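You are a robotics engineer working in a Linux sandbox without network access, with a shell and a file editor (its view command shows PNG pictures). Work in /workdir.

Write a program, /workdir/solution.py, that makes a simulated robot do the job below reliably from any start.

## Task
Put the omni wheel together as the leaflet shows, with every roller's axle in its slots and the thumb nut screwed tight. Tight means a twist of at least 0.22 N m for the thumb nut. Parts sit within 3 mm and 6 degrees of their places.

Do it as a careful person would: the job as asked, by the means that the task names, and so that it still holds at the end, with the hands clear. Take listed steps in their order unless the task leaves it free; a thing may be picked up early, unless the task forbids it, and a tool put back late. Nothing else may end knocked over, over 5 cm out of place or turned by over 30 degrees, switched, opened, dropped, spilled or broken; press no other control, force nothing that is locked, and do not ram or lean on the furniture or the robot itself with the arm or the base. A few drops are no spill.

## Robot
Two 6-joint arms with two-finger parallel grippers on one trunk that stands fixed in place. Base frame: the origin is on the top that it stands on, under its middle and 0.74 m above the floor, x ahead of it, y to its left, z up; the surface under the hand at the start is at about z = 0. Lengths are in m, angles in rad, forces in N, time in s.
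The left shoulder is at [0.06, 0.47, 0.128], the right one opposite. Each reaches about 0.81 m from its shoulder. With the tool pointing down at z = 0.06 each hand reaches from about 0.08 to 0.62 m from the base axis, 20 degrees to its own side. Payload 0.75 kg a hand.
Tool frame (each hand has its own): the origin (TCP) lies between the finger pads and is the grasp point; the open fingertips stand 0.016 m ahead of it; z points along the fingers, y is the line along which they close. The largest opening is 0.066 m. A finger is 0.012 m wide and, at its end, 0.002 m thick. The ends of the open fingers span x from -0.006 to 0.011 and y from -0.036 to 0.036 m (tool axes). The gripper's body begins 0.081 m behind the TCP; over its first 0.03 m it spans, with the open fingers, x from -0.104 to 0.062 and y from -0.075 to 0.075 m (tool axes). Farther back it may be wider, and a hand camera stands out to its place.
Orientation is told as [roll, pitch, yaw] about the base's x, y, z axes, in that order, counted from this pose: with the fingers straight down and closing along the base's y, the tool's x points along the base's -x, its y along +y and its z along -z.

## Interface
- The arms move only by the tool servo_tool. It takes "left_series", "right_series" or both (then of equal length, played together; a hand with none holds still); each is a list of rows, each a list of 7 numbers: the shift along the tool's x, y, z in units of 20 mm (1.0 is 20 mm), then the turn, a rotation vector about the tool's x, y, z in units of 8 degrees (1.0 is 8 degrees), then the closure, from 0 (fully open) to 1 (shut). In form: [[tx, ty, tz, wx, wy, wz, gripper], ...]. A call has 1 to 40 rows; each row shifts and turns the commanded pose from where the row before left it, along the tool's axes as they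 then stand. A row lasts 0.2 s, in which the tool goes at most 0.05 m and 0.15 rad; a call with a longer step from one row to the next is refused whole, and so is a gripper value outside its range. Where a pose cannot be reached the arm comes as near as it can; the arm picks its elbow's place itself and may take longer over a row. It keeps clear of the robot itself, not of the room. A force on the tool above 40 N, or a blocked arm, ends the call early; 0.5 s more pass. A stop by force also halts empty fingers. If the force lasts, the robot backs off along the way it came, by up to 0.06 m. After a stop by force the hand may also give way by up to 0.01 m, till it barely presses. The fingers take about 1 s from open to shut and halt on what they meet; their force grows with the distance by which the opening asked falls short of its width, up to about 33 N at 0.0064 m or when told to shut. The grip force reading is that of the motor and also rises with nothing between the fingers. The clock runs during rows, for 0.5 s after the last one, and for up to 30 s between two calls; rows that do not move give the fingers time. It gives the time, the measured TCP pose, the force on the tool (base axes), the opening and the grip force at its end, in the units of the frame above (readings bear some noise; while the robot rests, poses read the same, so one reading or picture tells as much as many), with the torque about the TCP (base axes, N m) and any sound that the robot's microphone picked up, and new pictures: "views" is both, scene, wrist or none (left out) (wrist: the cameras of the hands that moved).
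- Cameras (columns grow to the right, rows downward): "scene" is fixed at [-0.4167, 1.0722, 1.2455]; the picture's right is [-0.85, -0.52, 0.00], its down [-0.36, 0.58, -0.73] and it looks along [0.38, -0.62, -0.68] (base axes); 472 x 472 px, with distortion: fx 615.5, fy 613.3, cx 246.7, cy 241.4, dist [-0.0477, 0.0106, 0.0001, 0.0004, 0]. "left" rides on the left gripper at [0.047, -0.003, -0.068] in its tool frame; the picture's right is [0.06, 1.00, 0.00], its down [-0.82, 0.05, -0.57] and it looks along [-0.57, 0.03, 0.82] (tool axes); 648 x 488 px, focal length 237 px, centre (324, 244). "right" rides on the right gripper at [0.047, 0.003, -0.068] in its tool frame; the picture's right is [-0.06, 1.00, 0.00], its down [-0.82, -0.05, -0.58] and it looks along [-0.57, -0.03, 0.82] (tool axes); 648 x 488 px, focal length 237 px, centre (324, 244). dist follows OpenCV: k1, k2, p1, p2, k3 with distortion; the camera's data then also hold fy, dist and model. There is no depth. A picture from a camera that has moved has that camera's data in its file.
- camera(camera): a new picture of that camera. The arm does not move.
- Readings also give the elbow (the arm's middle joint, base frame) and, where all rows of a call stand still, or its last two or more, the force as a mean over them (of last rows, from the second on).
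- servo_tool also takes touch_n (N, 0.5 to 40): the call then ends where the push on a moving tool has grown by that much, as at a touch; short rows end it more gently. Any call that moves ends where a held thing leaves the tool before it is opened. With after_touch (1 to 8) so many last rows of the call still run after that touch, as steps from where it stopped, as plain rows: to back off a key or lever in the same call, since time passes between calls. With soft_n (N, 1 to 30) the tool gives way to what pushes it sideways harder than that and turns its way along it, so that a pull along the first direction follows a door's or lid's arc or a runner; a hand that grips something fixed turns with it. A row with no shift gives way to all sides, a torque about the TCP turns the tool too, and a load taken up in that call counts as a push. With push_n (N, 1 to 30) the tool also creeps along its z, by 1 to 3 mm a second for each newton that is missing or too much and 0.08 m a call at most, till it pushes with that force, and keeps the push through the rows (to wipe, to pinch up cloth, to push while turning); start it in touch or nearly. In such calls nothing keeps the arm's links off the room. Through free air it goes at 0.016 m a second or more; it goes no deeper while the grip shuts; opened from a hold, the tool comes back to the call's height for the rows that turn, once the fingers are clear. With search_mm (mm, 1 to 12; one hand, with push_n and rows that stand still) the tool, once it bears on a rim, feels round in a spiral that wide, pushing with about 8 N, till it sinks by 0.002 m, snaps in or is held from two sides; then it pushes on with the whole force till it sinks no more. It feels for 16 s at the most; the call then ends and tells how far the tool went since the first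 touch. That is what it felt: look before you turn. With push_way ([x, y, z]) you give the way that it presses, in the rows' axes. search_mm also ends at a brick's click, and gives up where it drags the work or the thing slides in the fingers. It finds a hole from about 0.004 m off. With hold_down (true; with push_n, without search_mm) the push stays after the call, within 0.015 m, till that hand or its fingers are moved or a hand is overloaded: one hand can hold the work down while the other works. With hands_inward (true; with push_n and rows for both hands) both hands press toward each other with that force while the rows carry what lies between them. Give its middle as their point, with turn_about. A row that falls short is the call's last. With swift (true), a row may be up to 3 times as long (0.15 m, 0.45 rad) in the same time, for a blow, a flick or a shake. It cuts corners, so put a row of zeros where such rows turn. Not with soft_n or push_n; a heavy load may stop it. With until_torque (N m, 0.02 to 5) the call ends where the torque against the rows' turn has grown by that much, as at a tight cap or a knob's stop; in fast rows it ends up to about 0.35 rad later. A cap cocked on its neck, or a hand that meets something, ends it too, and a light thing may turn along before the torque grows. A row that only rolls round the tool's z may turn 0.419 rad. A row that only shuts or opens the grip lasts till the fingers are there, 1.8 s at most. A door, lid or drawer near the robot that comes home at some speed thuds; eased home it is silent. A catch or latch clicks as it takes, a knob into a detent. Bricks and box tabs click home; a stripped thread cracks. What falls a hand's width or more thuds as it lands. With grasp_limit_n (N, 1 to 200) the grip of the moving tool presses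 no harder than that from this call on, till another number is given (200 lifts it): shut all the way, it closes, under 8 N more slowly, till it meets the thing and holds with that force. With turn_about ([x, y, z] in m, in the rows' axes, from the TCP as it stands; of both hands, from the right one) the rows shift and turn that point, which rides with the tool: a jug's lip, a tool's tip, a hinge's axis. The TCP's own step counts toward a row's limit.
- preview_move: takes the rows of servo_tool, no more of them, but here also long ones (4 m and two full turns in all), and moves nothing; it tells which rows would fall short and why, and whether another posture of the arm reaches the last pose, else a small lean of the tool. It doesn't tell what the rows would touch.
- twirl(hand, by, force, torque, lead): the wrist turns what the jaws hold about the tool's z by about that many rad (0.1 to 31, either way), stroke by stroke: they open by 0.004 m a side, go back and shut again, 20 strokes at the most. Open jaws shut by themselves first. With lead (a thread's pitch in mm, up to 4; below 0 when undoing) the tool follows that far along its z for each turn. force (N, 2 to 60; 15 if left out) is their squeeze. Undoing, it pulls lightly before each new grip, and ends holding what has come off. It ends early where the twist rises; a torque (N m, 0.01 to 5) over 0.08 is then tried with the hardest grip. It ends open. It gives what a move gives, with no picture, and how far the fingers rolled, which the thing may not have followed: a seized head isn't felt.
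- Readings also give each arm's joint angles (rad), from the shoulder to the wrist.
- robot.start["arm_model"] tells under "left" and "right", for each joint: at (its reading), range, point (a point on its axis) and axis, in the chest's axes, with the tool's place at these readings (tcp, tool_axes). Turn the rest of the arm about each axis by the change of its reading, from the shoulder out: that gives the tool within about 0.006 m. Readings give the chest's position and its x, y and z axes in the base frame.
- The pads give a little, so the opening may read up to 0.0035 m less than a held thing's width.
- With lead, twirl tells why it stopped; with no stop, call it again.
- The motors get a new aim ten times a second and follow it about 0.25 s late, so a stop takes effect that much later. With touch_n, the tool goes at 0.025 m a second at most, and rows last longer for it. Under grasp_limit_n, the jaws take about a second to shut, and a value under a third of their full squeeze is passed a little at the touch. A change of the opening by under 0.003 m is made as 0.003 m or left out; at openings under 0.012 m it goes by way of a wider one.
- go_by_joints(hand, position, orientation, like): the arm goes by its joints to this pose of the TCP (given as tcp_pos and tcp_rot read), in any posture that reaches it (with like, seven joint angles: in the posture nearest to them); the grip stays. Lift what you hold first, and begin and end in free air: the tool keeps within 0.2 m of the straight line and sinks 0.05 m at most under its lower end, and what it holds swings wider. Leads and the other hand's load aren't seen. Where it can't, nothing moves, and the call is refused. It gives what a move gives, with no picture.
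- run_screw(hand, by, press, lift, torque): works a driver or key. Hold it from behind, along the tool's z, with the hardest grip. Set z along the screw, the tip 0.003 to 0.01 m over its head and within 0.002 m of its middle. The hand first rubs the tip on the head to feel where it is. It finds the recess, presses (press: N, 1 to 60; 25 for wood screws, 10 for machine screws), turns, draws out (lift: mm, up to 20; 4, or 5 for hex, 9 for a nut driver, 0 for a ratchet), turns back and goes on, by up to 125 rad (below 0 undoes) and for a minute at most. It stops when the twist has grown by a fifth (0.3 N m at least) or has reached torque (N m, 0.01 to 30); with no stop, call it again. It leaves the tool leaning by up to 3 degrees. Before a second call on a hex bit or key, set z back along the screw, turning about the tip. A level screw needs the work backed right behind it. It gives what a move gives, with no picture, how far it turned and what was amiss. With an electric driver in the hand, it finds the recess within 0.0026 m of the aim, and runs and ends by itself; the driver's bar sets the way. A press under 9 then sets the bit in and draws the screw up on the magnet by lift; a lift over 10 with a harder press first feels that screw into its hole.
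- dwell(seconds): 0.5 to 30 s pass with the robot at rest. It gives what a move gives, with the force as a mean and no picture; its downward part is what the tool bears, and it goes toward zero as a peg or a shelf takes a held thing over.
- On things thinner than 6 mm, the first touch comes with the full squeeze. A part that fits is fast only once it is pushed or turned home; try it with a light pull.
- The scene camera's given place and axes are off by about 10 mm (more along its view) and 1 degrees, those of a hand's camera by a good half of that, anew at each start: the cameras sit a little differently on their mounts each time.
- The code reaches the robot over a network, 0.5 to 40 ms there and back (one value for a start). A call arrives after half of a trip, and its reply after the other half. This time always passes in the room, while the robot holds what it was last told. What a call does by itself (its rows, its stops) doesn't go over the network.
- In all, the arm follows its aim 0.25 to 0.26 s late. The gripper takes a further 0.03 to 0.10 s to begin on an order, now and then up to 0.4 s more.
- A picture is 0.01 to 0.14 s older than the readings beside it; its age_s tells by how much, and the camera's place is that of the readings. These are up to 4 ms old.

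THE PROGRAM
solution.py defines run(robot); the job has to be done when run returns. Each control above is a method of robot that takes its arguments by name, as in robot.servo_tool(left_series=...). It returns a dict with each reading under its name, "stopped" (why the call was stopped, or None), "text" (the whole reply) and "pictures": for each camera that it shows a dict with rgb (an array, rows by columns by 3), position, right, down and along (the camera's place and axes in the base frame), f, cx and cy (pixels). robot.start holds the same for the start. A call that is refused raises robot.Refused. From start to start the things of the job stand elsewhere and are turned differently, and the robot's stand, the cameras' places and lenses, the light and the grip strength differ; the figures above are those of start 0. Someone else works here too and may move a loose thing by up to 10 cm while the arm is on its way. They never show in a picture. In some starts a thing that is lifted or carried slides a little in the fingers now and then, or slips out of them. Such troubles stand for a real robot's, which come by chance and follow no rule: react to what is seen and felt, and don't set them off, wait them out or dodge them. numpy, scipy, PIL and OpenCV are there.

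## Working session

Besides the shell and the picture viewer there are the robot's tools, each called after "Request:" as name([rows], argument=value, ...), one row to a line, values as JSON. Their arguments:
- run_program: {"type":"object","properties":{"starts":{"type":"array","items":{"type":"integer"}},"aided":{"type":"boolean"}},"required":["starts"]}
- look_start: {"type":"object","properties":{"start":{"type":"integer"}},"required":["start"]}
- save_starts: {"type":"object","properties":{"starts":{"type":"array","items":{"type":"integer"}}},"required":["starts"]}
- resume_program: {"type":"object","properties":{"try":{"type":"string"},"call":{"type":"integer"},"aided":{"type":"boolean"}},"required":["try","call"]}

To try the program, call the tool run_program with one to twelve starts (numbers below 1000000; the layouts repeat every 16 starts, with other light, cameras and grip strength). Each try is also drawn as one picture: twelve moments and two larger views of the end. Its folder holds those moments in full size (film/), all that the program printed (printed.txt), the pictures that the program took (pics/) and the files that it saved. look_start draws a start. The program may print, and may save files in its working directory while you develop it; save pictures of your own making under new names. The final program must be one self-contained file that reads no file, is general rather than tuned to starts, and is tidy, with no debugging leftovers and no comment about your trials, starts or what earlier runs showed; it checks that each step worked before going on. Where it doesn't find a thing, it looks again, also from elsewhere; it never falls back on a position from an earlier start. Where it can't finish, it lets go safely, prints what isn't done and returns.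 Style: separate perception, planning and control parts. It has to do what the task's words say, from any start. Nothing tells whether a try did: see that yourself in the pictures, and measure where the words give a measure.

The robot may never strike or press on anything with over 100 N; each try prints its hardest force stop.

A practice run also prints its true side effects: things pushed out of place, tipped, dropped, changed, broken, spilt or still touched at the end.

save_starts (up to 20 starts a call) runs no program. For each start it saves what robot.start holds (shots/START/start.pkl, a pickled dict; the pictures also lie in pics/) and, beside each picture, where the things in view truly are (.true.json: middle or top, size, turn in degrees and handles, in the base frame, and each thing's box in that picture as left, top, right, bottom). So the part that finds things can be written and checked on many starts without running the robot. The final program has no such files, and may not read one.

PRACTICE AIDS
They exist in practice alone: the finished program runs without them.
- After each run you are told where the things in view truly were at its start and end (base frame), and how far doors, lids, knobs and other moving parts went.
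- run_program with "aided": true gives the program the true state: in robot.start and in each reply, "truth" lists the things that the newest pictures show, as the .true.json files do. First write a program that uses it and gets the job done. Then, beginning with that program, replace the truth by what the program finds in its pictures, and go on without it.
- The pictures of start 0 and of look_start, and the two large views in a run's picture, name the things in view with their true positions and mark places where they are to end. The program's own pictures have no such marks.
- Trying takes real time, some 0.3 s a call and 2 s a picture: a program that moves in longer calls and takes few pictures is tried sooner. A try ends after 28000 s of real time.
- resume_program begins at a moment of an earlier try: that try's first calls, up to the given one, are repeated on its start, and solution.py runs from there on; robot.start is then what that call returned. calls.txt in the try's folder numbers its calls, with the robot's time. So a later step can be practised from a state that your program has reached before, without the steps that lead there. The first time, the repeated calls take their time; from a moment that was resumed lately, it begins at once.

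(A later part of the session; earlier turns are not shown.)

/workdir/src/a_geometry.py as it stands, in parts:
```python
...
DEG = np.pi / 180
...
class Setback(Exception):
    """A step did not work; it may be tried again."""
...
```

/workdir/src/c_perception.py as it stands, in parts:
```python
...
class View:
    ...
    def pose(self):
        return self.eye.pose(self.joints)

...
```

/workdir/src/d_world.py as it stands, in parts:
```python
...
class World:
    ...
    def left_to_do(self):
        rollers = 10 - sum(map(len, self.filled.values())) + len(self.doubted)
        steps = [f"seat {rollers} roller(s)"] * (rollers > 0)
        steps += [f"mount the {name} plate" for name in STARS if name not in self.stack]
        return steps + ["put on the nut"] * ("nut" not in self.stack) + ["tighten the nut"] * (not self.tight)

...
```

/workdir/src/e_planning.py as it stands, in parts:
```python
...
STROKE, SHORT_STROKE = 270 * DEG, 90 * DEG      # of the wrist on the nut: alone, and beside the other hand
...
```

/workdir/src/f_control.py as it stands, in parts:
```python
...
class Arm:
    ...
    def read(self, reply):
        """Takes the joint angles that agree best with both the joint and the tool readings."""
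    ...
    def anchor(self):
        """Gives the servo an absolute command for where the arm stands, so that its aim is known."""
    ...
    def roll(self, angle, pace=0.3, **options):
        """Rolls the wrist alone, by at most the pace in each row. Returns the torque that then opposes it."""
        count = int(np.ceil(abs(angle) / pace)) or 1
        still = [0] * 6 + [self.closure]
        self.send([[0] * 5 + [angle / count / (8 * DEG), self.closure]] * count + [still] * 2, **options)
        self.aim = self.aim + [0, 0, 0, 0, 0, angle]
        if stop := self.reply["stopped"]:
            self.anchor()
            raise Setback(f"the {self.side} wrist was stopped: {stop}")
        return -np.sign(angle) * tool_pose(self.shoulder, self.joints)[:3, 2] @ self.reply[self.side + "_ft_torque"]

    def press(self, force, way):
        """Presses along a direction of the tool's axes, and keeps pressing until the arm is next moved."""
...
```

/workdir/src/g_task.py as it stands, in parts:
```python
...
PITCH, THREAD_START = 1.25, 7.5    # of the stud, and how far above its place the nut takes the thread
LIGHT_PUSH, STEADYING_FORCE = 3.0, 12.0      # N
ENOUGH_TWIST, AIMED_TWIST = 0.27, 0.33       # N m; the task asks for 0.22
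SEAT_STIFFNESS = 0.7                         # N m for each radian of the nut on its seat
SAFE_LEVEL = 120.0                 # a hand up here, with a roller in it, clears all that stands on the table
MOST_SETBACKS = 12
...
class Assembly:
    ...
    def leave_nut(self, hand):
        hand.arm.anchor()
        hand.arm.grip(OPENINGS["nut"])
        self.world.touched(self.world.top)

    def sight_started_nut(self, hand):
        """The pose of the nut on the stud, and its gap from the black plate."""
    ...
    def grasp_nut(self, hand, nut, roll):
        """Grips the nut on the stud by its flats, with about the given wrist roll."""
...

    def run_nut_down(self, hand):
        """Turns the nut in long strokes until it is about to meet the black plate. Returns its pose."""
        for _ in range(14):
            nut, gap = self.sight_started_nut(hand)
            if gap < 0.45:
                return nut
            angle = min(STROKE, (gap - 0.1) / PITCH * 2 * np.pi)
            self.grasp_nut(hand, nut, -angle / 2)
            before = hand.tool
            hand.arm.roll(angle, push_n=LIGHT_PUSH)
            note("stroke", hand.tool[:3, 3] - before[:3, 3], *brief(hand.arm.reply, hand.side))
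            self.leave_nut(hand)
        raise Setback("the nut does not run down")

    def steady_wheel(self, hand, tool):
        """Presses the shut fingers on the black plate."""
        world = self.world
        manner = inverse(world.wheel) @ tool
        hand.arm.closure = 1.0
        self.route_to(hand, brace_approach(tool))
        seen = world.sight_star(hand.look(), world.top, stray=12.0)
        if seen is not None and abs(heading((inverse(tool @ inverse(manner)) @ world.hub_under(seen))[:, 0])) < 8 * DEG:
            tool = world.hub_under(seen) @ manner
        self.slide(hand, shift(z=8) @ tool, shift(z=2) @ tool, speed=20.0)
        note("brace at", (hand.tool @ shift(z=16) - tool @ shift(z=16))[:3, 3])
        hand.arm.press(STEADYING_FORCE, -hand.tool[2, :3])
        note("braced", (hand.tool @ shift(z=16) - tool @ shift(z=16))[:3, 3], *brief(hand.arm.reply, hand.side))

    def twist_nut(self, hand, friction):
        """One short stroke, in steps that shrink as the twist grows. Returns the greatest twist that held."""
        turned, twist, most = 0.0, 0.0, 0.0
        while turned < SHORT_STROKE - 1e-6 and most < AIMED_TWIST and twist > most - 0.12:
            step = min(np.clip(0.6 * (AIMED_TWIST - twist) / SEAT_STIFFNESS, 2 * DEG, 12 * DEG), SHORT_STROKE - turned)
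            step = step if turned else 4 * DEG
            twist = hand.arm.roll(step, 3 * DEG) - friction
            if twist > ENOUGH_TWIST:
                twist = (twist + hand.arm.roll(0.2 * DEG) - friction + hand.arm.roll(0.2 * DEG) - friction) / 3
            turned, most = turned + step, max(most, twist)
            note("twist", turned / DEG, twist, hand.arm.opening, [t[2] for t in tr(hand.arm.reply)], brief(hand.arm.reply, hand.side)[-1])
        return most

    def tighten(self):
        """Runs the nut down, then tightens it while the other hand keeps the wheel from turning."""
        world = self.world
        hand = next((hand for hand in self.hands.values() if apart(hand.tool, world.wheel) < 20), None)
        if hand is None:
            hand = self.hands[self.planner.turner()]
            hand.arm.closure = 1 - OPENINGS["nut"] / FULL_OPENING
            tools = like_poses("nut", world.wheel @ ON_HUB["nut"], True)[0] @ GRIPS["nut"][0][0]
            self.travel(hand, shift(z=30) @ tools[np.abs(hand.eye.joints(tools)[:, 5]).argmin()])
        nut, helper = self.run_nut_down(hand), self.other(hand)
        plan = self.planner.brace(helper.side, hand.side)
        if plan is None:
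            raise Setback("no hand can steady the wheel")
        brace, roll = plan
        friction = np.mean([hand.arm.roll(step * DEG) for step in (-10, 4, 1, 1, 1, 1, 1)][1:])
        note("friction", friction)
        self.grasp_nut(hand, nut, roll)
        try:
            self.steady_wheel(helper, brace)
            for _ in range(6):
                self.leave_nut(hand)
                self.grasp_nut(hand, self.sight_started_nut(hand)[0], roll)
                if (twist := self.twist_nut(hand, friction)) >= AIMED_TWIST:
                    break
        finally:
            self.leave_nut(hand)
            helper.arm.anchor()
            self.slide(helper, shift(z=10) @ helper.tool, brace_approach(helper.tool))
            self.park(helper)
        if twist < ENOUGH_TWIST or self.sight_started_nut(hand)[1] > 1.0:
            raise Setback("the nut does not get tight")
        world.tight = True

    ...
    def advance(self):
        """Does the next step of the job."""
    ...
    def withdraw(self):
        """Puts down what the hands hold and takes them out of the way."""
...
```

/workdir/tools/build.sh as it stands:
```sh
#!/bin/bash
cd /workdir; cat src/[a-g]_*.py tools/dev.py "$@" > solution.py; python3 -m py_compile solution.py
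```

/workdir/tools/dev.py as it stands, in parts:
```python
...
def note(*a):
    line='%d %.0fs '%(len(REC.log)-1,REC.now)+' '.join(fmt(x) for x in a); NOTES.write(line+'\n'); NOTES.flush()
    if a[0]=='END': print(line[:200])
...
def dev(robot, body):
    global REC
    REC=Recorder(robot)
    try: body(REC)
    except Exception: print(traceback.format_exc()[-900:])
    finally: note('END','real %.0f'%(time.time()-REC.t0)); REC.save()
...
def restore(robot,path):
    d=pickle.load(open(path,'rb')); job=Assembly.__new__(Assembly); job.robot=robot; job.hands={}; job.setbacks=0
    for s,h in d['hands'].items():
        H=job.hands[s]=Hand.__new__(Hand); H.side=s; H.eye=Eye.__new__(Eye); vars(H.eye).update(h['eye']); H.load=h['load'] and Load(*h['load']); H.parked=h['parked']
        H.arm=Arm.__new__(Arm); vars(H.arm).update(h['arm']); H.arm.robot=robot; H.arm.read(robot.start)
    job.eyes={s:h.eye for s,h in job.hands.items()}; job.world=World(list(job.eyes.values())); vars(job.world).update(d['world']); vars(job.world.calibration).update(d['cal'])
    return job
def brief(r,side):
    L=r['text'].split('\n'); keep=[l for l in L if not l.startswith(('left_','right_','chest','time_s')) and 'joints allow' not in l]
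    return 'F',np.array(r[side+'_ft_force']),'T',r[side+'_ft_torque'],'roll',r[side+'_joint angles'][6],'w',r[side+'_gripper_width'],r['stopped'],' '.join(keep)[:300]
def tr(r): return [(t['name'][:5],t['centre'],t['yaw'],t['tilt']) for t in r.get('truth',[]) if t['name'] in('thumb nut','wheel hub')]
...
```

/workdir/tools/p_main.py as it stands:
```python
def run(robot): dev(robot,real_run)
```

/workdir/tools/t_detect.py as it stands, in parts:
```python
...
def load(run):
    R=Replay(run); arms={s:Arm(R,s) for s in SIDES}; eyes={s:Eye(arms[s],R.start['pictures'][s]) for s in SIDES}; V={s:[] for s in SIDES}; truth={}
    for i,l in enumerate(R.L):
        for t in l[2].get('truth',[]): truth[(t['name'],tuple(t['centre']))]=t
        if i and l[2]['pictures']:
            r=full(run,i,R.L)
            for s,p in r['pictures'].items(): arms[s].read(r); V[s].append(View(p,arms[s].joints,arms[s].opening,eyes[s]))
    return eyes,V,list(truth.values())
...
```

```bash
cd /workdir; python3 - <<'E'
import re
p='src/g_task.py'; s=open(p).read()
a=s.index('    def run_nut_down'); b=s.index('    def steady_wheel')
s=s[:a]+'''    def run_nut_down(self, hand):
        """Turns the nut in long strokes until it meets the black plate and takes the wheel along. Returns its pose."""
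        nut, gap = self.sight_started_nut(hand)
        for _ in range(14):
            angle = STROKE if gap > 1.5 else STROKE / 2
            self.grasp_nut(hand, nut, -angle / 2)
            hand.arm.roll(angle, **({"push_n": LIGHT_PUSH} if gap > THREAD_START - 1.5 else {}))
            note("stroke", *brief(hand.arm.reply, hand.side))
            self.leave_nut(hand)
            before, (nut, gap) = gap, self.sight_started_nut(hand)
            if gap < 1.5 and before - gap < 0.5 * PITCH * angle / (2 * np.pi):
                return nut
        raise Setback("the nut does not run down")

'''+s[b:]
s=s.replace('''            for _ in range(6):
                self.leave_nut(hand)
                self.grasp_nut(hand, self.sight_started_nut(hand)[0], roll)
                if (twist := self.twist_nut(hand, friction)) >= AIMED_TWIST:
                    break
''','''            twist = 0.0
            for _ in range(6):
                self.leave_nut(hand)
                self.grasp_nut(hand, self.sight_started_nut(hand)[0], roll)
                before, twist = twist, self.twist_nut(hand, friction)
                if twist >= AIMED_TWIST or min(before, twist) >= ENOUGH_TWIST:
                    break
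''')
s=s.replace("self.sight_started_nut(hand)[1] > 1.0:","self.sight_started_nut(hand)[1] > 2.0:")
open(p,'w').write(s)
E
cat > tools/p_nut.py <<'E'
MOST_SETBACKS=1
def run(robot):
    def body(robot):
        job=restore(robot,'/workdir/runs/021_start15/state_14.pkl')
        job.advance(); job.withdraw(); print(job.world.left_to_do())
    dev(robot,body)
E
tools/build.sh tools/p_nut.py; grep -n -m1 '^386 ' runs/021_start15/calls.txt
```

```text
386:386 751.6 s servo_tool
```

Request:
resume_program(try="021_start15", call=386, aided=true)

```text
start 15: the program ran to its end; ended at 984 s after 126 calls; force stops 0; side effects: none; picture: runs/022_start15/film.png
truly, at the start (base frame, m): wheel hub middle [0.34, -0.027, 0.042], turned -104.0 degrees; blue hub plate middle [0.252, 0.342, 0.021], turned 9.0 degrees; black hub plate middle [0.15, -0.295, 0.012], turned 87.0 degrees; roller middle [0.146, 0.146, 0.021], turned -5.0 degrees; roller middle [0.204, 0.141, 0.021], turned -5.0 degrees; roller middle [0.261, 0.136, 0.021], turned -5.0 degrees; roller middle [0.32, 0.131, 0.021], turned 175.0 degrees; roller middle [0.378, 0.126, 0.021], turned 175.0 degrees; roller middle [0.204, -0.161, 0.021], turned 1.0 degrees; roller middle [0.262, -0.16, 0.021], turned 1.0 degrees; roller middle [0.32, -0.159, 0.021], turned 1.0 degrees; roller middle [0.379, -0.158, 0.021], turned -179.0 degrees; roller middle [0.437, -0.157, 0.021], turned -179.0 degrees; thumb nut middle [0.201, -0.042, 0.007], turned 20.0 degrees; roller holder middle [0.262, 0.136, 0.011], turned -95.0 degrees; roller holder middle [0.32, -0.159, 0.011], turned -89.0 degrees
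truly, at the end (base frame, m): wheel hub middle [0.344, -0.026, 0.042], turned -127.0 degrees; blue hub plate middle [0.343, -0.027, 0.039], turned -128.0 degrees; black hub plate middle [0.342, -0.029, 0.06], turned 52.0 degrees; roller middle [0.375, 0.013, 0.045], turned 52.0 degrees; roller middle [0.294, -0.011, 0.015], turned -19.0 degrees; roller middle [0.314, 0.015, 0.045], turned -56.0 degrees; roller middle [0.392, -0.012, 0.015], turned -163.0 degrees; roller middle [0.344, 0.024, 0.015], turned -91.0 degrees; roller middle [0.312, -0.069, 0.015], turned 53.0 degrees; roller middle [0.372, -0.07, 0.015], turned 125.0 degrees; roller middle [0.341, -0.079, 0.045], turned 88.0 degrees; roller middle [0.293, -0.042, 0.045], turned 16.0 degrees; roller middle [0.392, -0.045, 0.045], turned 160.0 degrees; thumb nut middle [0.343, -0.027, 0.079], turned 174.0 degrees; roller holder middle [0.318, -0.159, 0.011], turned -89.0 degrees; roller holder middle [0.262, 0.136, 0.011], turned -95.0 degrees
Traceback (most recent call last):
  File "solution.py", line 2106, in dev
    try: body(REC)
         ~~~~^^^^^
  File "solution.py", line 2132, in body
    job.advance(); job.withdraw(); print(job.world.left_to_do())
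    ~~~~~~~~~~~^^
  File "solution.py", line 2126, in advance
    def advance(s): snap(s); REC.save(); return _advance(s)
                                                ~~~~~~~~^^^
  File "solution.py", line 2006, in advance
    return self.tighten()
           ~~~~~~~~~~~~^^
  File "solution.py", line 1925, in tighten
    nut, helper = self.run_nut_down(hand), self.other(hand)
                  ~~~~~~~~~~~~~~~~~^^^^^^
  File "solution.py", line 1887, in run_nut_down
    raise Setback("the nut does not run down")
<run_path>.Setback: the nut does not run down

126 984s END real 583
```

```bash
cd /workdir; grep -v -e 'star black' -e 'started nut' runs/022_start15/notes.txt | cut -c1-200
```

```text
1 752s gap 8.07 8.10 -37.64 [('wheel', [0.341, -0.023, 0.042], -108.0, 0), ('thumb', [0.341, -0.025, 0.087], -150.0, 0)]
4 760s at nut [-0.2 -0.   0.2]deg [-0.2  0.1  0.7]
6 766s stroke F [ 5.1 10.1 10.6] T [-0.52, 0.12, 0.09] roll 2.34 w 0.03 None 
9 769s gap 7.41 9.63 -38.92 [('wheel', [0.342, -0.022, 0.042], -110.0, 0), ('thumb', [0.341, -0.024, 0.086], -59.0, 0)]
12 776s at nut [-0.2  0.1  0. ]deg [0.3 0.2 0.3]
14 782s stroke F [ 5.8  8.7 11.8] T [-0.57, 0.18, 0.08] roll 2.33 w 0.03 None 
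17 784s gap 6.54 12.35 -40.72 [('wheel', [0.342, -0.022, 0.042], -111.0, 0), ('thumb', [0.341, -0.023, 0.085], 31.0, 0)]
22 794s at nut [-0.  -0.  -0.3]deg [ 0.1 -0.7  0.8]
24 799s stroke F [0.8 1.4 9.1] T [-0.3, 0.27, 0.07] roll 2.32 w 0.03 None 
27 802s gap 5.58 13.73 -42.00 [('wheel', [0.342, -0.021, 0.042], -113.0, 0), ('thumb', [0.342, -0.022, 0.084], 122.0, 0)]
30 809s at nut [-0.3 -0.1 -0. ]deg [0.4 0.4 0.8]
32 815s stroke F [ 0.1  0.  -2.4] T [0.28, -0.3, 0.05] roll 2.32 w 0.03 None 
35 818s gap 5.46 -2.77 -53.84 [('wheel', [0.339, -0.022, 0.042], 19.0, 0), ('thumb', [0.341, -0.022, 0.084], -147.0, 0)]
39 826s at nut [-0.1  0.1 -0.3]deg [ 0.3 -0.  -0.8]
41 832s stroke F [13.3 20.5  2.3] T [-0.45, 0.31, 0.1] roll 2.29 w 0.03 None 
44 834s gap 5.05 21.38 -47.39 [('wheel', [0.343, -0.022, 0.042], -118.0, 0), ('thumb', [0.342, -0.023, 0.083], -57.0, 0)]
47 842s at nut [-0.1  0.1 -0.1]deg [ 0.5 -0.6  0.7]
49 848s stroke F [-0.2  0.2 -1.8] T [0.18, 0.05, 0.04] roll 2.29 w 0.03 None 
52 850s moved black
52 850s gap 4.91 25.16 -80.45 [('wheel', [0.342, -0.023, 0.042], -7.0, 0), ('thumb', [0.343, -0.023, 0.083], 34.0, 0)]
58 861s at nut [ 0.  -0.  -0.1]deg [-0.1  0.2  0.8]
60 866s stroke F [ 0.4  0.8 -1.2] T [0.18, 0.07, 0.02] roll 2.26 w 0.03 None 
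63 869s moved black
63 869s gap 4.89 20.92 -45.66 [('wheel', [0.344, -0.026, 0.042], 100.0, 0), ('thumb', [0.343, -0.024, 0.083], 124.0, 0)]
70 880s at nut [-0.1 -0.1 -0.2]deg [-0.5  0.2  0.3]
72 886s stroke F [ 1.3  2.9 -1.8] T [0.06, 0.01, 0.09] roll 2.25 w 0.03 None 
75 889s moved black
75 889s gap 4.53 23.69 -18.19 [('wheel', [0.345, -0.024, 0.042], -89.0, 0), ('thumb', [0.345, -0.026, 0.083], -145.0, 0)]
79 897s at nut [-0.2 -0.  -0.1]deg [ 0.5 -0.2  0.5]
81 903s stroke F [-1.2 -2.2 -2. ] T [0.25, -0.1, 0.04] roll 2.24 w 0.03 None 
84 906s gap 4.46 10.02 -33.74 [('wheel', [0.344, -0.028, 0.042], 39.0, 0), ('thumb', [0.345, -0.027, 0.083], -54.0, 0)]
90 916s at nut [-0.1  0.  -0. ]deg [ 0.1  0.1 -0.8]
92 921s stroke F [-1.4 -2.3  0.1] T [0.08, -0.15, 0.08] roll 2.23 w 0.03 None 
95 924s gap 3.54 10.80 -33.82 [('wheel', [0.344, -0.028, 0.042], 39.0, 0), ('thumb', [0.345, -0.027, 0.082], 36.0, 0)]
97 931s at nut [-0.1  0.1 -0.1]deg [-0.2  0.1 -0.7]
99 936s stroke F [-0.9 -0.3  0.8] T [-0.19, -0.16, 0.1] roll 2.22 w 0.03 None 
102 939s gap 2.66 14.95 -37.45 [('wheel', [0.343, -0.027, 0.042], 36.0, 0), ('thumb', [0.344, -0.026, 0.081], 127.0, 0)]
104 946s at nut [-0.  -0.1  0.1]deg [0.2 0.8 0.8]
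106 951s stroke F [3.6 6.1 1.4] T [-0.21, -0.11, 0.1] roll 2.21 w 0.03 None 
109 954s moved black
109 954s gap 1.67 8.21 -60.15 [('wheel', [0.342, -0.027, 0.042], 13.0, 0), ('thumb', [0.343, -0.026, 0.08], -142.0, 0)]
111 960s at nut [ 0.   0.1 -0.2]deg [ 0.4 -0.1  0.5]
113 966s stroke F [-4.8 -6.3 -0.1] T [0.27, -0.26, 0.06] roll 2.20 w 0.03 None 
116 969s gap 0.98 -3.47 -47.91 [('wheel', [0.342, -0.026, 0.042], -47.0, 0), ('thumb', [0.343, -0.027, 0.079], -52.0, 0)]
121 977s at nut [-0.1  0.  -0.1]deg [-0.   0.1  0.7]
123 981s stroke F [ 8.2 12.9 -0.2] T [-0.33, 0.28, 0.08] roll 1.41 w 0.03 None 
126 984s gap 0.55 19.96 -55.92 [('wheel', [0.344, -0.026, 0.042], -127.0, 0), ('thumb', [0.343, -0.027, 0.079], 174.0, 0)]
126 984s END real 583
```

```bash
cd /workdir; python3 - <<'E'
p='src/g_task.py'; s=open(p).read()
a=s.index('    def run_nut_down'); b=s.index('    def steady_wheel')
s=s[:a]+'''    def run_nut_down(self, hand):
        """Turns the nut in long strokes until it is about to meet the black plate. Returns its pose."""
        for _ in range(14):
            nut, gap = self.sight_started_nut(hand)
            if gap < LAST_GAP + 0.25:
                return nut
            angle = min(STROKE, (gap - LAST_GAP) / PITCH * 2 * np.pi)
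            self.grasp_nut(hand, nut, -angle / 2)
            hand.arm.roll(angle, 0.3 if gap > 2.5 else 0.15, push_n=LIGHT_PUSH, until_torque=0.12)
            note("stroke", *brief(hand.arm.reply, hand.side))
            self.leave_nut(hand)
        raise Setback("the nut does not run down")

'''+s[b:]
s=s.replace("for _ in range(6):\n                self.leave_nut(hand)","for _ in range(9):\n                self.leave_nut(hand)")
s=s.replace("LIGHT_PUSH, STEADYING_FORCE =","LAST_GAP = 1.0                     # this much of the nut's way is left for when the wheel is steadied\nLIGHT_PUSH, STEADYING_FORCE =")
open(p,'w').write(s)
p='src/f_control.py'; s=open(p).read()
s=s.replace('''        if stop := self.reply["stopped"]:
            self.anchor()
            raise Setback(f"the {self.side} wrist was stopped: {stop}")
''','''        if stop := self.reply["stopped"]:
            note("roll stop", stop)
            self.anchor()
            if "until_torque" not in options:
                raise Setback(f"the {self.side} wrist was stopped: {stop}")
''')
open(p,'w').write(s)
E
tools/build.sh tools/p_nut.py; grep -n  -e '^44[4-6] ' -e '^43[7-9] ' runs/021_start15/calls.txt
```

```text
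437:437 849.5 s servo_tool
438:438 850.2 s servo_tool
439:439 854.6 s servo_tool
444:444 864.3 s servo_tool
445:445 865.0 s servo_tool
446:446 869.5 s servo_tool
```

Request:
resume_program(try="021_start15", call=437, aided=true)

```text
start 15: the program ran to its end; ended at 850 s after 1 calls; force stops 0; side effects: none; picture: runs/023_start15/film.png
truly, at the start (base frame, m): wheel hub middle [0.34, -0.027, 0.042], turned -104.0 degrees; blue hub plate middle [0.252, 0.342, 0.021], turned 9.0 degrees; black hub plate middle [0.15, -0.295, 0.012], turned 87.0 degrees; roller middle [0.146, 0.146, 0.021], turned -5.0 degrees; roller middle [0.204, 0.141, 0.021], turned -5.0 degrees; roller middle [0.261, 0.136, 0.021], turned -5.0 degrees; roller middle [0.32, 0.131, 0.021], turned 175.0 degrees; roller middle [0.378, 0.126, 0.021], turned 175.0 degrees; roller middle [0.204, -0.161, 0.021], turned 1.0 degrees; roller middle [0.262, -0.16, 0.021], turned 1.0 degrees; roller middle [0.32, -0.159, 0.021], turned 1.0 degrees; roller middle [0.379, -0.158, 0.021], turned -179.0 degrees; roller middle [0.437, -0.157, 0.021], turned -179.0 degrees; thumb nut middle [0.201, -0.042, 0.007], turned 20.0 degrees; roller holder middle [0.262, 0.136, 0.011], turned -95.0 degrees; roller holder middle [0.32, -0.159, 0.011], turned -89.0 degrees
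truly, at the end (base frame, m): wheel hub middle [0.341, -0.02, 0.042], turned -116.0 degrees; blue hub plate middle [0.341, -0.021, 0.039], turned -117.0 degrees; black hub plate middle [0.34, -0.023, 0.06], turned 63.0 degrees; roller middle [0.365, 0.025, 0.045], turned 63.0 degrees; roller middle [0.29, -0.014, 0.015], turned -9.0 degrees; roller middle [0.304, 0.015, 0.045], turned -45.0 degrees; roller middle [0.387, 0.002, 0.015], turned -152.0 degrees; roller middle [0.332, 0.03, 0.015], turned -80.0 degrees; roller middle [0.318, -0.067, 0.015], turned 64.0 degrees; roller middle [0.348, -0.072, 0.045], turned 99.0 degrees; roller middle [0.294, -0.044, 0.045], turned 27.0 degrees; roller middle [0.392, -0.03, 0.045], turned 170.0 degrees; thumb nut middle [0.341, -0.021, 0.081], turned 30.0 degrees; roller holder middle [0.318, -0.159, 0.011], turned -89.0 degrees; roller holder middle [0.262, 0.136, 0.011], turned -95.0 degrees; wheel leaflet middle [0.602, 0.029, 0.133], turned -90.0 degrees
run_nut_down(hand), self.other(hand)
                  ~~~~~~~~~~~~~~~~~^^^^^^
  File "solution.py", line 1881, in run_nut_down
    nut, gap = self.sight_started_nut(hand)
               ~~~~~~~~~~~~~~~~~~~~~~^^^^^^
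  File "solution.py", line 1855, in sight_started_nut
    world, view = self.world, hand.look()
                              ~~~~~~~~~^^
  File "solution.py", line 1517, in look
    picture = self.arm.picture()
  File "solution.py", line 1492, in picture
    self.play(self.eased()[None], views="wrist")
    ~~~~~~~~~^^^^^^^^^^^^^^^^^^^^^^^^^^^^^^^^^^^
  File "solution.py", line 1421, in play
    self.send(self.rows(part), **options)
    ~~~~~~~~~^^^^^^^^^^^^^^^^^^^^^^^^^^^^
  File "solution.py", line 1410, in send
    raise Setback(f"the {self.side} arm refused: {refusal}") from None
<run_path>.Setback: the right arm refused: row 1 steps farther than a row can; nothing moved

0 0s END real 1
```

```bash
cd /workdir; sed -i "s|        job.advance(); job.withdraw()|        job.hands['right'].arm.anchor(); job.advance(); job.withdraw()|" tools/p_nut.py; tools/build.sh tools/p_nut.py
```

```text
(no output)
```

Request:
resume_program(try="021_start15", call=437, aided=true)

```text
start 15: the program ran to its end; ended at 1046 s after 119 calls; force stops 0; side effects: none; picture: runs/024_start15/film.png
truly, at the start (base frame, m): wheel hub middle [0.34, -0.027, 0.042], turned -104.0 degrees; blue hub plate middle [0.252, 0.342, 0.021], turned 9.0 degrees; black hub plate middle [0.15, -0.295, 0.012], turned 87.0 degrees; roller middle [0.146, 0.146, 0.021], turned -5.0 degrees; roller middle [0.204, 0.141, 0.021], turned -5.0 degrees; roller middle [0.261, 0.136, 0.021], turned -5.0 degrees; roller middle [0.32, 0.131, 0.021], turned 175.0 degrees; roller middle [0.378, 0.126, 0.021], turned 175.0 degrees; roller middle [0.204, -0.161, 0.021], turned 1.0 degrees; roller middle [0.262, -0.16, 0.021], turned 1.0 degrees; roller middle [0.32, -0.159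, 0.021], turned 1.0 degrees; roller middle [0.379, -0.158, 0.021], turned -179.0 degrees; roller middle [0.437, -0.157, 0.021], turned -179.0 degrees; thumb nut middle [0.201, -0.042, 0.007], turned 20.0 degrees; roller holder middle [0.262, 0.136, 0.011], turned -95.0 degrees; roller holder middle [0.32, -0.159, 0.011], turned -89.0 degrees
truly, at the end (base frame, m): wheel hub middle [0.342, -0.022, 0.042], turned -122.0 degrees; blue hub plate middle [0.341, -0.023, 0.039], turned -123.0 degrees; black hub plate middle [0.34, -0.024, 0.06], turned 57.0 degrees; roller middle [0.369, 0.02, 0.045], turned 57.0 degrees; roller middle [0.291, -0.01, 0.015], turned -14.0 degrees; roller middle [0.308, 0.017, 0.045], turned -51.0 degrees; roller middle [0.313, -0.067, 0.015], turned 58.0 degrees; roller middle [0.374, -0.063, 0.015], turned 130.0 degrees; roller middle [0.343, -0.075, 0.045], turned 93.0 degrees; roller middle [0.293, -0.041, 0.045], turned 21.0 degrees; roller middle [0.391, -0.037, 0.045], turned 165.0 degrees; thumb nut middle [0.341, -0.023, 0.079], turned 145.0 degrees; roller holder middle [0.318, -0.159, 0.011], turned -89.0 degrees; roller holder middle [0.262, 0.136, 0.011], turned -95.0 degrees
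[]
119 1046s END real 1012
```

```bash
cd /workdir; grep -v -e 'star black' -e 'started nut' runs/024_start15/notes.txt | cut -c1-250
```

```text
2 851s gap 2.69 14.81 -45.39 [('wheel', [0.341, -0.02, 0.042], -116.0, 0), ('thumb', [0.341, -0.021, 0.081], 30.0, 0)]
4 858s at nut [0.  0.1 0. ]deg [ 0.1 -0.4 -0.9]
6 867s stroke F [1.1 2.  9.4] T [-0.42, 0.1, 0.12] roll 2.36 w 0.03 None 
9 870s gap 1.75 16.94 -46.06 [('wheel', [0.342, -0.019, 0.042], -117.0, 0), ('thumb', [0.341, -0.021, 0.08], 120.0, 0)]
12 877s at nut [ 0.1 -0.1 -0. ]deg [-0.2 -0.4 -0.3]
14 888s stroke F [ -9.3 -15.4  -0.7] T [0.38, -0.5, 0.06] roll 1.91 w 0.03 None 
17 890s gap 0.74 11.81 -46.00 [('wheel', [0.342, -0.019, 0.042], -117.0, 0), ('thumb', [0.341, -0.02, 0.079], -94.0, 0)]
17 890s brace [  2.  248.    0.3  22.8] 0.42 23.39 [-15.  55.  30.]
24 899s friction 0.01
31 908s at nut [-0.2  0.  -0.2]deg [ 0.4  0.4 -0.8]
36 926s brace at [-0.2 -1.2  1.8]
37 929s braced [ 2.4 -7.7  1.8] F [-1.8  2.5 16.2] T [0.0, -0.2, 0.19] roll -1.62 w 0.00 None 
40 932s gap 0.73 12.44 -46.00 [('wheel', [0.342, -0.019, 0.042], -117.0, 0), ('thumb', [0.341, -0.02, 0.079], -94.0, 0)]
42 936s at nut [-0.1  0.2  0.2]deg [ 0.6  0.1 -0.7]
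44 938s twist 4.00 -0.01 32.20 [-117.0, -98.0] 
45 940s twist 16.00 -0.01 32.20 [-117.0, -110.0] 
46 942s twist 28.00 0.06 32.20 [-117.0, -122.0] 
47 943s twist 40.00 0.04 32.20 [-117.0, -134.0] 
48 945s twist 52.00 0.06 32.20 [-117.0, -146.0] 
49 947s twist 64.00 0.08 32.20 [-117.0, -158.0] 
50 949s twist 76.00 0.19 32.20 [-117.0, -169.0] 
51 950s twist 83.00 0.27 32.20 [-117.0, -176.0] 
54 954s twist 86.18 0.23 32.20 [-117.0, -179.0] 
55 955s twist 90.00 0.27 32.20 [-117.0, 179.0] 
58 958s gap 0.25 15.56 -45.99 [('wheel', [0.342, -0.019, 0.042], -117.0, 0), ('thumb', [0.341, -0.02, 0.079], 179.0, 0)]
63 965s at nut [ 0.   0.2 -0.1]deg [-0.   0.4  0.1]
67 970s twist 4.00 0.24 32.20 [-117.0, 178.0] 
70 974s twist 8.29 0.23 32.20 [-118.0, 174.0] 
73 977s twist 13.15 0.25 32.20 [-118.0, 169.0] 
76 981s twist 16.85 0.28 32.20 [-119.0, 165.0] 
79 984s twist 19.20 0.32 32.20 [-119.0, 162.0] 
82 988s twist 21.20 0.31 32.20 [-119.0, 160.0] 
85 991s twist 23.20 0.31 32.50 [-120.0, 158.0] 
88 994s twist 25.20 0.31 32.50 [-121.0, 156.0] 
91 998s twist 27.20 0.30 32.50 [-121.0, 154.0] 
94 1001s twist 29.20 0.30 32.50 [-121.0, 152.0] 
97 1005s twist 31.20 0.26 32.50 [-122.0, 151.0] 
100 1008s twist 34.46 0.29 32.80 [-122.0, 149.0] 
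103 1012s twist 36.50 0.29 32.80 [-122.0, 148.0] 
106 1015s twist 38.50 0.31 32.80 [-122.0, 146.0] 
109 1018s twist 40.50 0.34 33.00 [-122.0, 145.0] 
116 1036s gap 0.77 15.42 -50.85 [('wheel', [0.342, -0.022, 0.042], -122.0, 0), ('thumb', [0.341, -0.023, 0.079], 145.0, 0)]
119 1046s END real 1012
```

```bash
cd /workdir; grep -v -e 'star black' -e 'started nut' runs/020_start*/notes.txt | cut -c1-220 | tail -50; python3 - <<'E'
import pickle,numpy as np
L=pickle.load(open('runs/024_start15/log.pkl','rb'))
for i in list(range(17,26))+list(range(43,56))+list(range(64,112)):
    n,kw,r,t=L[i]
    extra=[l for l in r['text'].split('\n') if not l.startswith(('left_','right_','chest','time_s')) and 'joints allow' not in l]
    print(i,list(kw.values())[:1],r['time_s'],r['right_gripper_width'],r['right_finger_force'],r['right_ft_torque'],round(np.degrees(r['right_joint angles'][6]),1),r['right_tcp_pos'][2],extra,'real %.0f'%t)
E
```

```text
42 431s 3 T 0.09 roll 52.1 0.03 [38.0, -120.0] None 
43 432s 4 T 0.08 roll 56.0 0.03 [38.0, -124.0] None 
44 433s 5 T 0.12 roll 60.1 0.03 [38.0, -128.0] None 
45 434s 6 T 0.05 roll 64.1 0.03 [37.0, -132.0] None 
46 435s 7 T 0.10 roll 68.2 0.03 [37.0, -136.0] None 
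47 436s 8 T 0.08 roll 72.3 0.03 [37.0, -140.0] None 
48 437s 9 T 0.07 roll 76.2 0.03 [37.0, -144.0] None 
49 438s 10 T 0.08 roll 80.3 0.03 [37.0, -148.0] None 
50 438s 11 T 0.09 roll 84.3 0.03 [37.0, -152.0] None 
51 439s 12 T 0.08 roll 88.2 0.03 [37.0, -156.0] None 
52 440s 13 T 0.07 roll 92.2 0.03 [37.0, -160.0] None 
53 441s 14 T 0.04 roll 96.3 0.03 [37.0, -164.0] None 
54 442s 15 T 0.10 roll 100.5 0.03 [37.0, -169.0] None 
55 443s 16 T 0.14 roll 104.4 0.03 [37.0, -172.0] None 
56 444s 17 T 0.08 roll 108.1 0.03 [37.0, -176.0] None 
57 445s 18 T 0.12 roll 112.4 0.03 [36.0, 179.0] None 
58 446s 19 T 0.12 roll 116.3 0.03 [37.0, 175.0] None 
59 447s 20 T 0.08 roll 120.2 0.03 [37.0, 171.0] None 
60 448s 21 T 0.11 roll 124.3 0.03 [37.0, 167.0] None 
63 451s gap -0.00 21.87 -34.29 [('wheel', [0.279, 0.045, 0.042], 37.0, 0), ('thumb', [0.28, 0.046, 0.079], 167.0, 0)]
67 459s at nut [-0.1 -0.1  0.2]deg [-0.1  0.2  0.2]
69 461s 0 T 0.14 roll 36.5 0.03 [36.0, 164.0] None 
70 462s 1 T 0.21 roll 40.5 0.03 [36.0, 160.0] None 
71 463s 2 T 0.19 roll 44.3 0.03 [36.0, 156.0] None 
72 464s 3 T 0.26 roll 48.2 0.03 [36.0, 153.0] None 
73 465s 4 T 0.27 roll 52.1 0.03 [35.0, 149.0] None 
74 466s 5 T 0.32 roll 55.9 0.03 [35.0, 145.0] None 
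75 467s 6 T 0.39 roll 59.8 0.03 [34.0, 142.0] None 
76 468s 7 T 0.44 roll 64.0 0.03 [34.0, 138.0] None 
77 469s 8 T 0.45 roll 67.7 0.03 [34.0, 135.0] None 
78 470s 9 T 0.42 roll 71.5 0.03 [34.0, 132.0] None 
79 470s 10 T 0.45 roll 75.2 0.03 [34.0, 129.0] None 
80 471s 11 T 0.51 roll 79.3 0.03 [34.0, 126.0] None 
81 472s 12 T 0.38 roll 84.0 0.03 [33.0, 124.0] None 
82 473s 13 T 0.43 roll 87.8 0.03 [33.0, 124.0] None 
83 474s 14 T 0.11 roll 92.7 0.03 [33.0, 123.0] None 
84 475s 15 T 0.11 roll 96.6 0.03 [33.0, 123.0] None 
85 476s 16 T 0.25 roll 100.5 0.03 [32.0, 122.0] None 
86 477s 17 T 0.31 roll 103.9 0.03 [32.0, 122.0] None 
87 478s 18 T 0.31 roll 108.0 0.03 [31.0, 121.0] None 
88 479s 19 T 0.30 roll 112.1 0.03 [30.0, 120.0] None 
89 480s 20 T -0.11 roll 117.5 0.03 [29.0, 118.0] None 
90 481s 21 T 0.00 roll 121.1 0.03 [28.0, 118.0] None 
93 484s gap -0.04 11.62 -43.13 [('wheel', [0.281, 0.037, 0.042], 28.0, 0), ('thumb', [0.282, 0.038, 0.079], 118.0, 0)]
95 490s at nut [-0.1 -0.   0.2]deg [-0.2 -0.1  0.4]
97 492s 0 T 0.40 roll 24.3 0.03 [28.0, 117.0] None 
98 493s 1 T 0.50 roll 27.9 0.03 [27.0, 115.0] None 
99 494s 2 T 0.59 roll 31.7 0.03 [27.0, 113.0] None 
102 497s final 0.15 [('wheel', [0.281, 0.036, 0.042], 27.0, 0), ('thumb', [0.282, 0.037, 0.079], 112.0, 0)]
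102 497s END real 588
17 [1] 890.5 0.0563 0.0 [-0.23, 0.26, 0.02] 109.6 0.0918 [] real 133
18 [3] 892.4 0.0563 0.0 [-0.36, 0.13, -0.04] 99.6 0.091 [] real 136
19 [3] 893.5 0.0563 0.0 [0.24, -0.07, 0.01] 103.4 0.0924 [] real 138
20 [3] 894.6 0.0563 0.0 [-0.3, 0.28, 0.03] 104.3 0.0924 [] real 140
21 [3] 895.7 0.0563 0.1 [0.38, -0.13, 0.05] 105.4 0.0924 [] real 141
22 [3] 896.9 0.0563 0.0 [0.21, -0.02, -0.01] 106.3 0.0925 [] real 143
23 [3] 898.0 0.0563 0.1 [0.24, -0.02, 0.0] 107.2 0.0925 [] real 144
24 [3] 899.1 0.0563 0.0 [0.22, -0.03, -0.01] 108.4 0.0926 [] real 146
25 [8] 901.2 0.0563 0.1 [-0.07, 0.19, -0.08] 19.7 0.0926 [] real 149
43 [2] 936.9 0.0322 23.7 [0.06, 0.17, 0.0] 18.6 0.0925 [] real 299
44 [4] 938.3 0.0322 22.8 [-0.06, 0.34, 0.01] 22.3 0.0925 [] real 308
45 [6] 940.0 0.0322 23.4 [0.05, 0.27, 0.01] 34.3 0.0924 [] real 320
46 [6] 941.7 0.0322 23.4 [0.15, 0.18, 0.08] 46.3 0.0924 [] real 331
47 [6] 943.4 0.0322 23.4 [0.1, 0.24, 0.06] 58.4 0.0923 [] real 342
48 [6] 945.2 0.0322 23.2 [0.0, 0.29, 0.08] 70.6 0.0923 [] real 351
49 [6] 946.9 0.0322 22.7 [-0.11, 0.31, 0.1] 82.3 0.0922 [] real 361
50 [6] 948.6 0.0322 22.9 [-0.51, 0.12, 0.21] 93.7 0.0922 [] real 375
51 [5] 950.2 0.0322 23.6 [0.17, -0.29, 0.27] 100.6 0.0922 [] real 387
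52 [4] 951.5 0.0322 22.4 [-0.4, 0.1, 0.29] 103.6 0.0922 [] real 399
53 [3] 952.6 0.0322 22.9 [-0.02, 0.23, 0.28] 104.2 0.0922 [] real 409
54 [3] 953.7 0.0322 22.9 [-0.01, 0.11, 0.17] 104.5 0.0922 [] real 419
55 [4] 955.1 0.0322 23.0 [-0.43, 0.1, 0.29] 107.5 0.0922 [] real 431
64 [2] 966.6 0.0322 22.4 [-0.46, 0.03, -0.03] 15.4 0.0921 [] real 531
65 [4] 968.0 0.0322 22.8 [-0.38, 0.23, 0.35] 18.2 0.0921 [] real 540
66 [3] 969.1 0.0322 22.7 [-0.43, 0.16, 0.26] 18.6 0.0921 [] real 549
67 [3] 970.2 0.0322 23.0 [-0.42, 0.16, 0.19] 18.8 0.0921 [] real 558
68 [4] 971.5 0.0322 23.1 [-0.42, 0.26, 0.35] 22.8 0.0922 [] real 569
69 [3] 972.7 0.0322 23.3 [-0.5, 0.27, 0.2] 23.2 0.0922 [] real 579
70 [3] 973.8 0.0322 23.4 [-0.41, 0.16, 0.22] 23.4 0.092 [] real 588
71 [4] 975.1 0.0322 22.8 [-0.24, 0.21, 0.38] 27.9 0.092 [] real 598
72 [3] 976.3 0.0322 23.3 [-0.34, 0.13, 0.26] 28.4 0.092 [] real 607
73 [3] 977.4 0.0322 22.6 [-0.39, 0.19, 0.19] 28.7 0.092 [] real 617
74 [4] 978.7 0.0322 23.1 [-0.19, 0.25, 0.37] 32.0 0.092 [] real 628
75 [3] 979.8 0.0322 23.2 [-0.26, 0.23, 0.26] 32.5 0.092 [] real 638
76 [3] 981.0 0.0322 22.8 [-0.3, 0.1, 0.28] 32.8 0.092 [] real 648
77 [3] 982.1 0.0322 22.9 [-0.15, 0.18, 0.47] 34.5 0.092 [] real 659
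78 [3] 983.2 0.0322 22.7 [-0.2, 0.13, 0.32] 35.1 0.092 [] real 670
79 [3] 984.4 0.0322 23.4 [-0.32, 0.18, 0.24] 35.4 0.0921 [] real 681
80 [3] 985.5 0.0322 23.1 [-0.17, 0.18, 0.41] 36.9 0.0921 [] real 693
81 [3] 986.6 0.0322 23.2 [0.32, -0.17, 0.27] 37.4 0.0922 [] real 702
82 [3] 987.7 0.0322 22.9 [0.24, -0.17, 0.29] 37.8 0.0922 [] real 711
83 [3] 988.9 0.0325 22.7 [0.2, -0.04, 0.4] 39.4 0.0922 [] real 722
84 [3] 990.0 0.0325 23.0 [0.26, -0.2, 0.29] 39.9 0.0922 [] real 733
85 [3] 991.1 0.0325 23.2 [0.27, -0.19, 0.27] 40.3 0.0922 [] real 743
86 [3] 992.3 0.0325 23.3 [0.18, -0.06, 0.41] 41.8 0.0922 [] real 751
87 [3] 993.4 0.0325 22.6 [-0.05, 0.0, 0.27] 42.3 0.0922 [] real 763
88 [3] 994.5 0.0325 22.6 [0.22, -0.16, 0.28] 42.7 0.0922 [] real 774
89 [3] 995.6 0.0325 23.3 [0.25, -0.1, 0.42] 44.3 0.0922 [] real 783
90 [3] 996.8 0.0325 22.7 [0.05, 0.0, 0.27] 44.7 0.0922 [] real 793
91 [3] 997.9 0.0325 22.9 [0.06, -0.08, 0.24] 44.9 0.0922 [] real 802
92 [3] 999.0 0.0325 22.9 [0.15, -0.09, 0.4] 46.4 0.0923 [] real 811
93 [3] 1000.2 0.0325 22.8 [0.38, -0.25, 0.27] 47.0 0.0923 [] real 819
94 [3] 1001.3 0.0325 23.5 [0.2, -0.15, 0.25] 47.4 0.0923 [] real 828
95 [3] 1002.4 0.0325 22.9 [0.34, -0.19, 0.34] 49.1 0.0925 [] real 837
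96 [3] 1003.6 0.0325 24.0 [-0.47, 0.29, 0.26] 49.6 0.0924 [] real 846
97 [3] 1004.7 0.0325 22.6 [-0.55, 0.26, 0.25] 49.8 0.0924 [] real 855
98 [4] 1006.0 0.0328 23.4 [-0.53, 0.34, 0.41] 52.8 0.0925 [] real 866
99 [3] 1007.1 0.0328 23.1 [-0.54, 0.33, 0.28] 53.3 0.0925 [] real 877
100 [3] 1008.3 0.0328 22.8 [-0.53, 0.22, 0.26] 53.4 0.0925 [] real 887
101 [3] 1009.4 0.0328 22.8 [-0.49, 0.31, 0.39] 55.0 0.0924 [] real 896
102 [3] 1010.5 0.0328 22.7 [-0.53, 0.33, 0.33] 55.7 0.0924 [] real 905
103 [3] 1011.6 0.0328 23.1 [-0.5, 0.27, 0.24] 56.0 0.0924 [] real 913
104 [3] 1012.8 0.0328 23.5 [-0.17, 0.15, 0.38] 57.6 0.0924 [] real 922
105 [3] 1013.9 0.0328 23.1 [-0.22, 0.0, 0.29] 58.0 0.0924 [] real 930
106 [3] 1015.0 0.0328 22.9 [-0.13, 0.08, 0.3] 58.4 0.0924 [] real 938
107 [3] 1016.1 0.033 22.6 [-0.24, 0.13, 0.38] 60.0 0.0924 [] real 946
108 [3] 1017.3 0.033 23.4 [-0.18, 0.0, 0.38] 60.3 0.0924 [] real 954
109 [3] 1018.4 0.033 22.8 [-0.17, 0.04, 0.33] 60.4 0.0924 [] real 964
110 ['right'] 1019.2 0.033 23.1 [0.01, 0.17, 0.09] 60.3 0.0924 [] real 969
111 [2] 1020.3 0.056 0.1 [0.36, -0.14, 0.02] 60.3 0.0929 [] real 977
```

```bash
cd /workdir; python3 - <<'E'
p='src/g_task.py'; s=open(p).read()
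a=s.index('    def twist_nut'); b=s.index('    def tighten')
s=s[:a]+'''    def twist_nut(self, hand, friction):
        """One short stroke in steps. Returns the greatest twist, as the mean of two readings in a row."""
        turned, twist, most, width = 0.0, 0.0, 0.0, hand.arm.opening
        while turned < SHORT_STROKE - 2 * DEG and most < AIMED_TWIST:
            step = min((12 if turned and twist < 0.16 else 5) * DEG, SHORT_STROKE - turned)
            before, twist = twist, hand.arm.roll(step, 3 * DEG) - friction
            turned, most = turned + step, max(most, (before + twist) / 2)
            note("twist", turned / DEG, twist, hand.arm.opening, [t[2] for t in tr(hand.arm.reply)], brief(hand.arm.reply, hand.side)[-1])
            if twist < most - 0.12 or abs(hand.arm.opening - width) > 0.7:      # the pads ride up the corners
                break
        return most

'''+s[b:]
s=s.replace('''friction = np.mean([hand.arm.roll(step * DEG) for step in (-10, 4, 1, 1, 1, 1, 1)][1:])''','''friction = np.mean([hand.arm.roll(step * DEG, 3 * DEG) for step in (-12, 6, 6, 6, -6)])''')
s=s.replace('''SEAT_STIFFNESS = 0.7                         # N m for each radian of the nut on its seat\n''','')
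s=s.replace("ENOUGH_TWIST, AIMED_TWIST = 0.27, 0.33","ENOUGH_TWIST, AIMED_TWIST = 0.26, 0.31")
open(p,'w').write(s)
E
tools/build.sh tools/p_main.py
```

```text
(no output)
```

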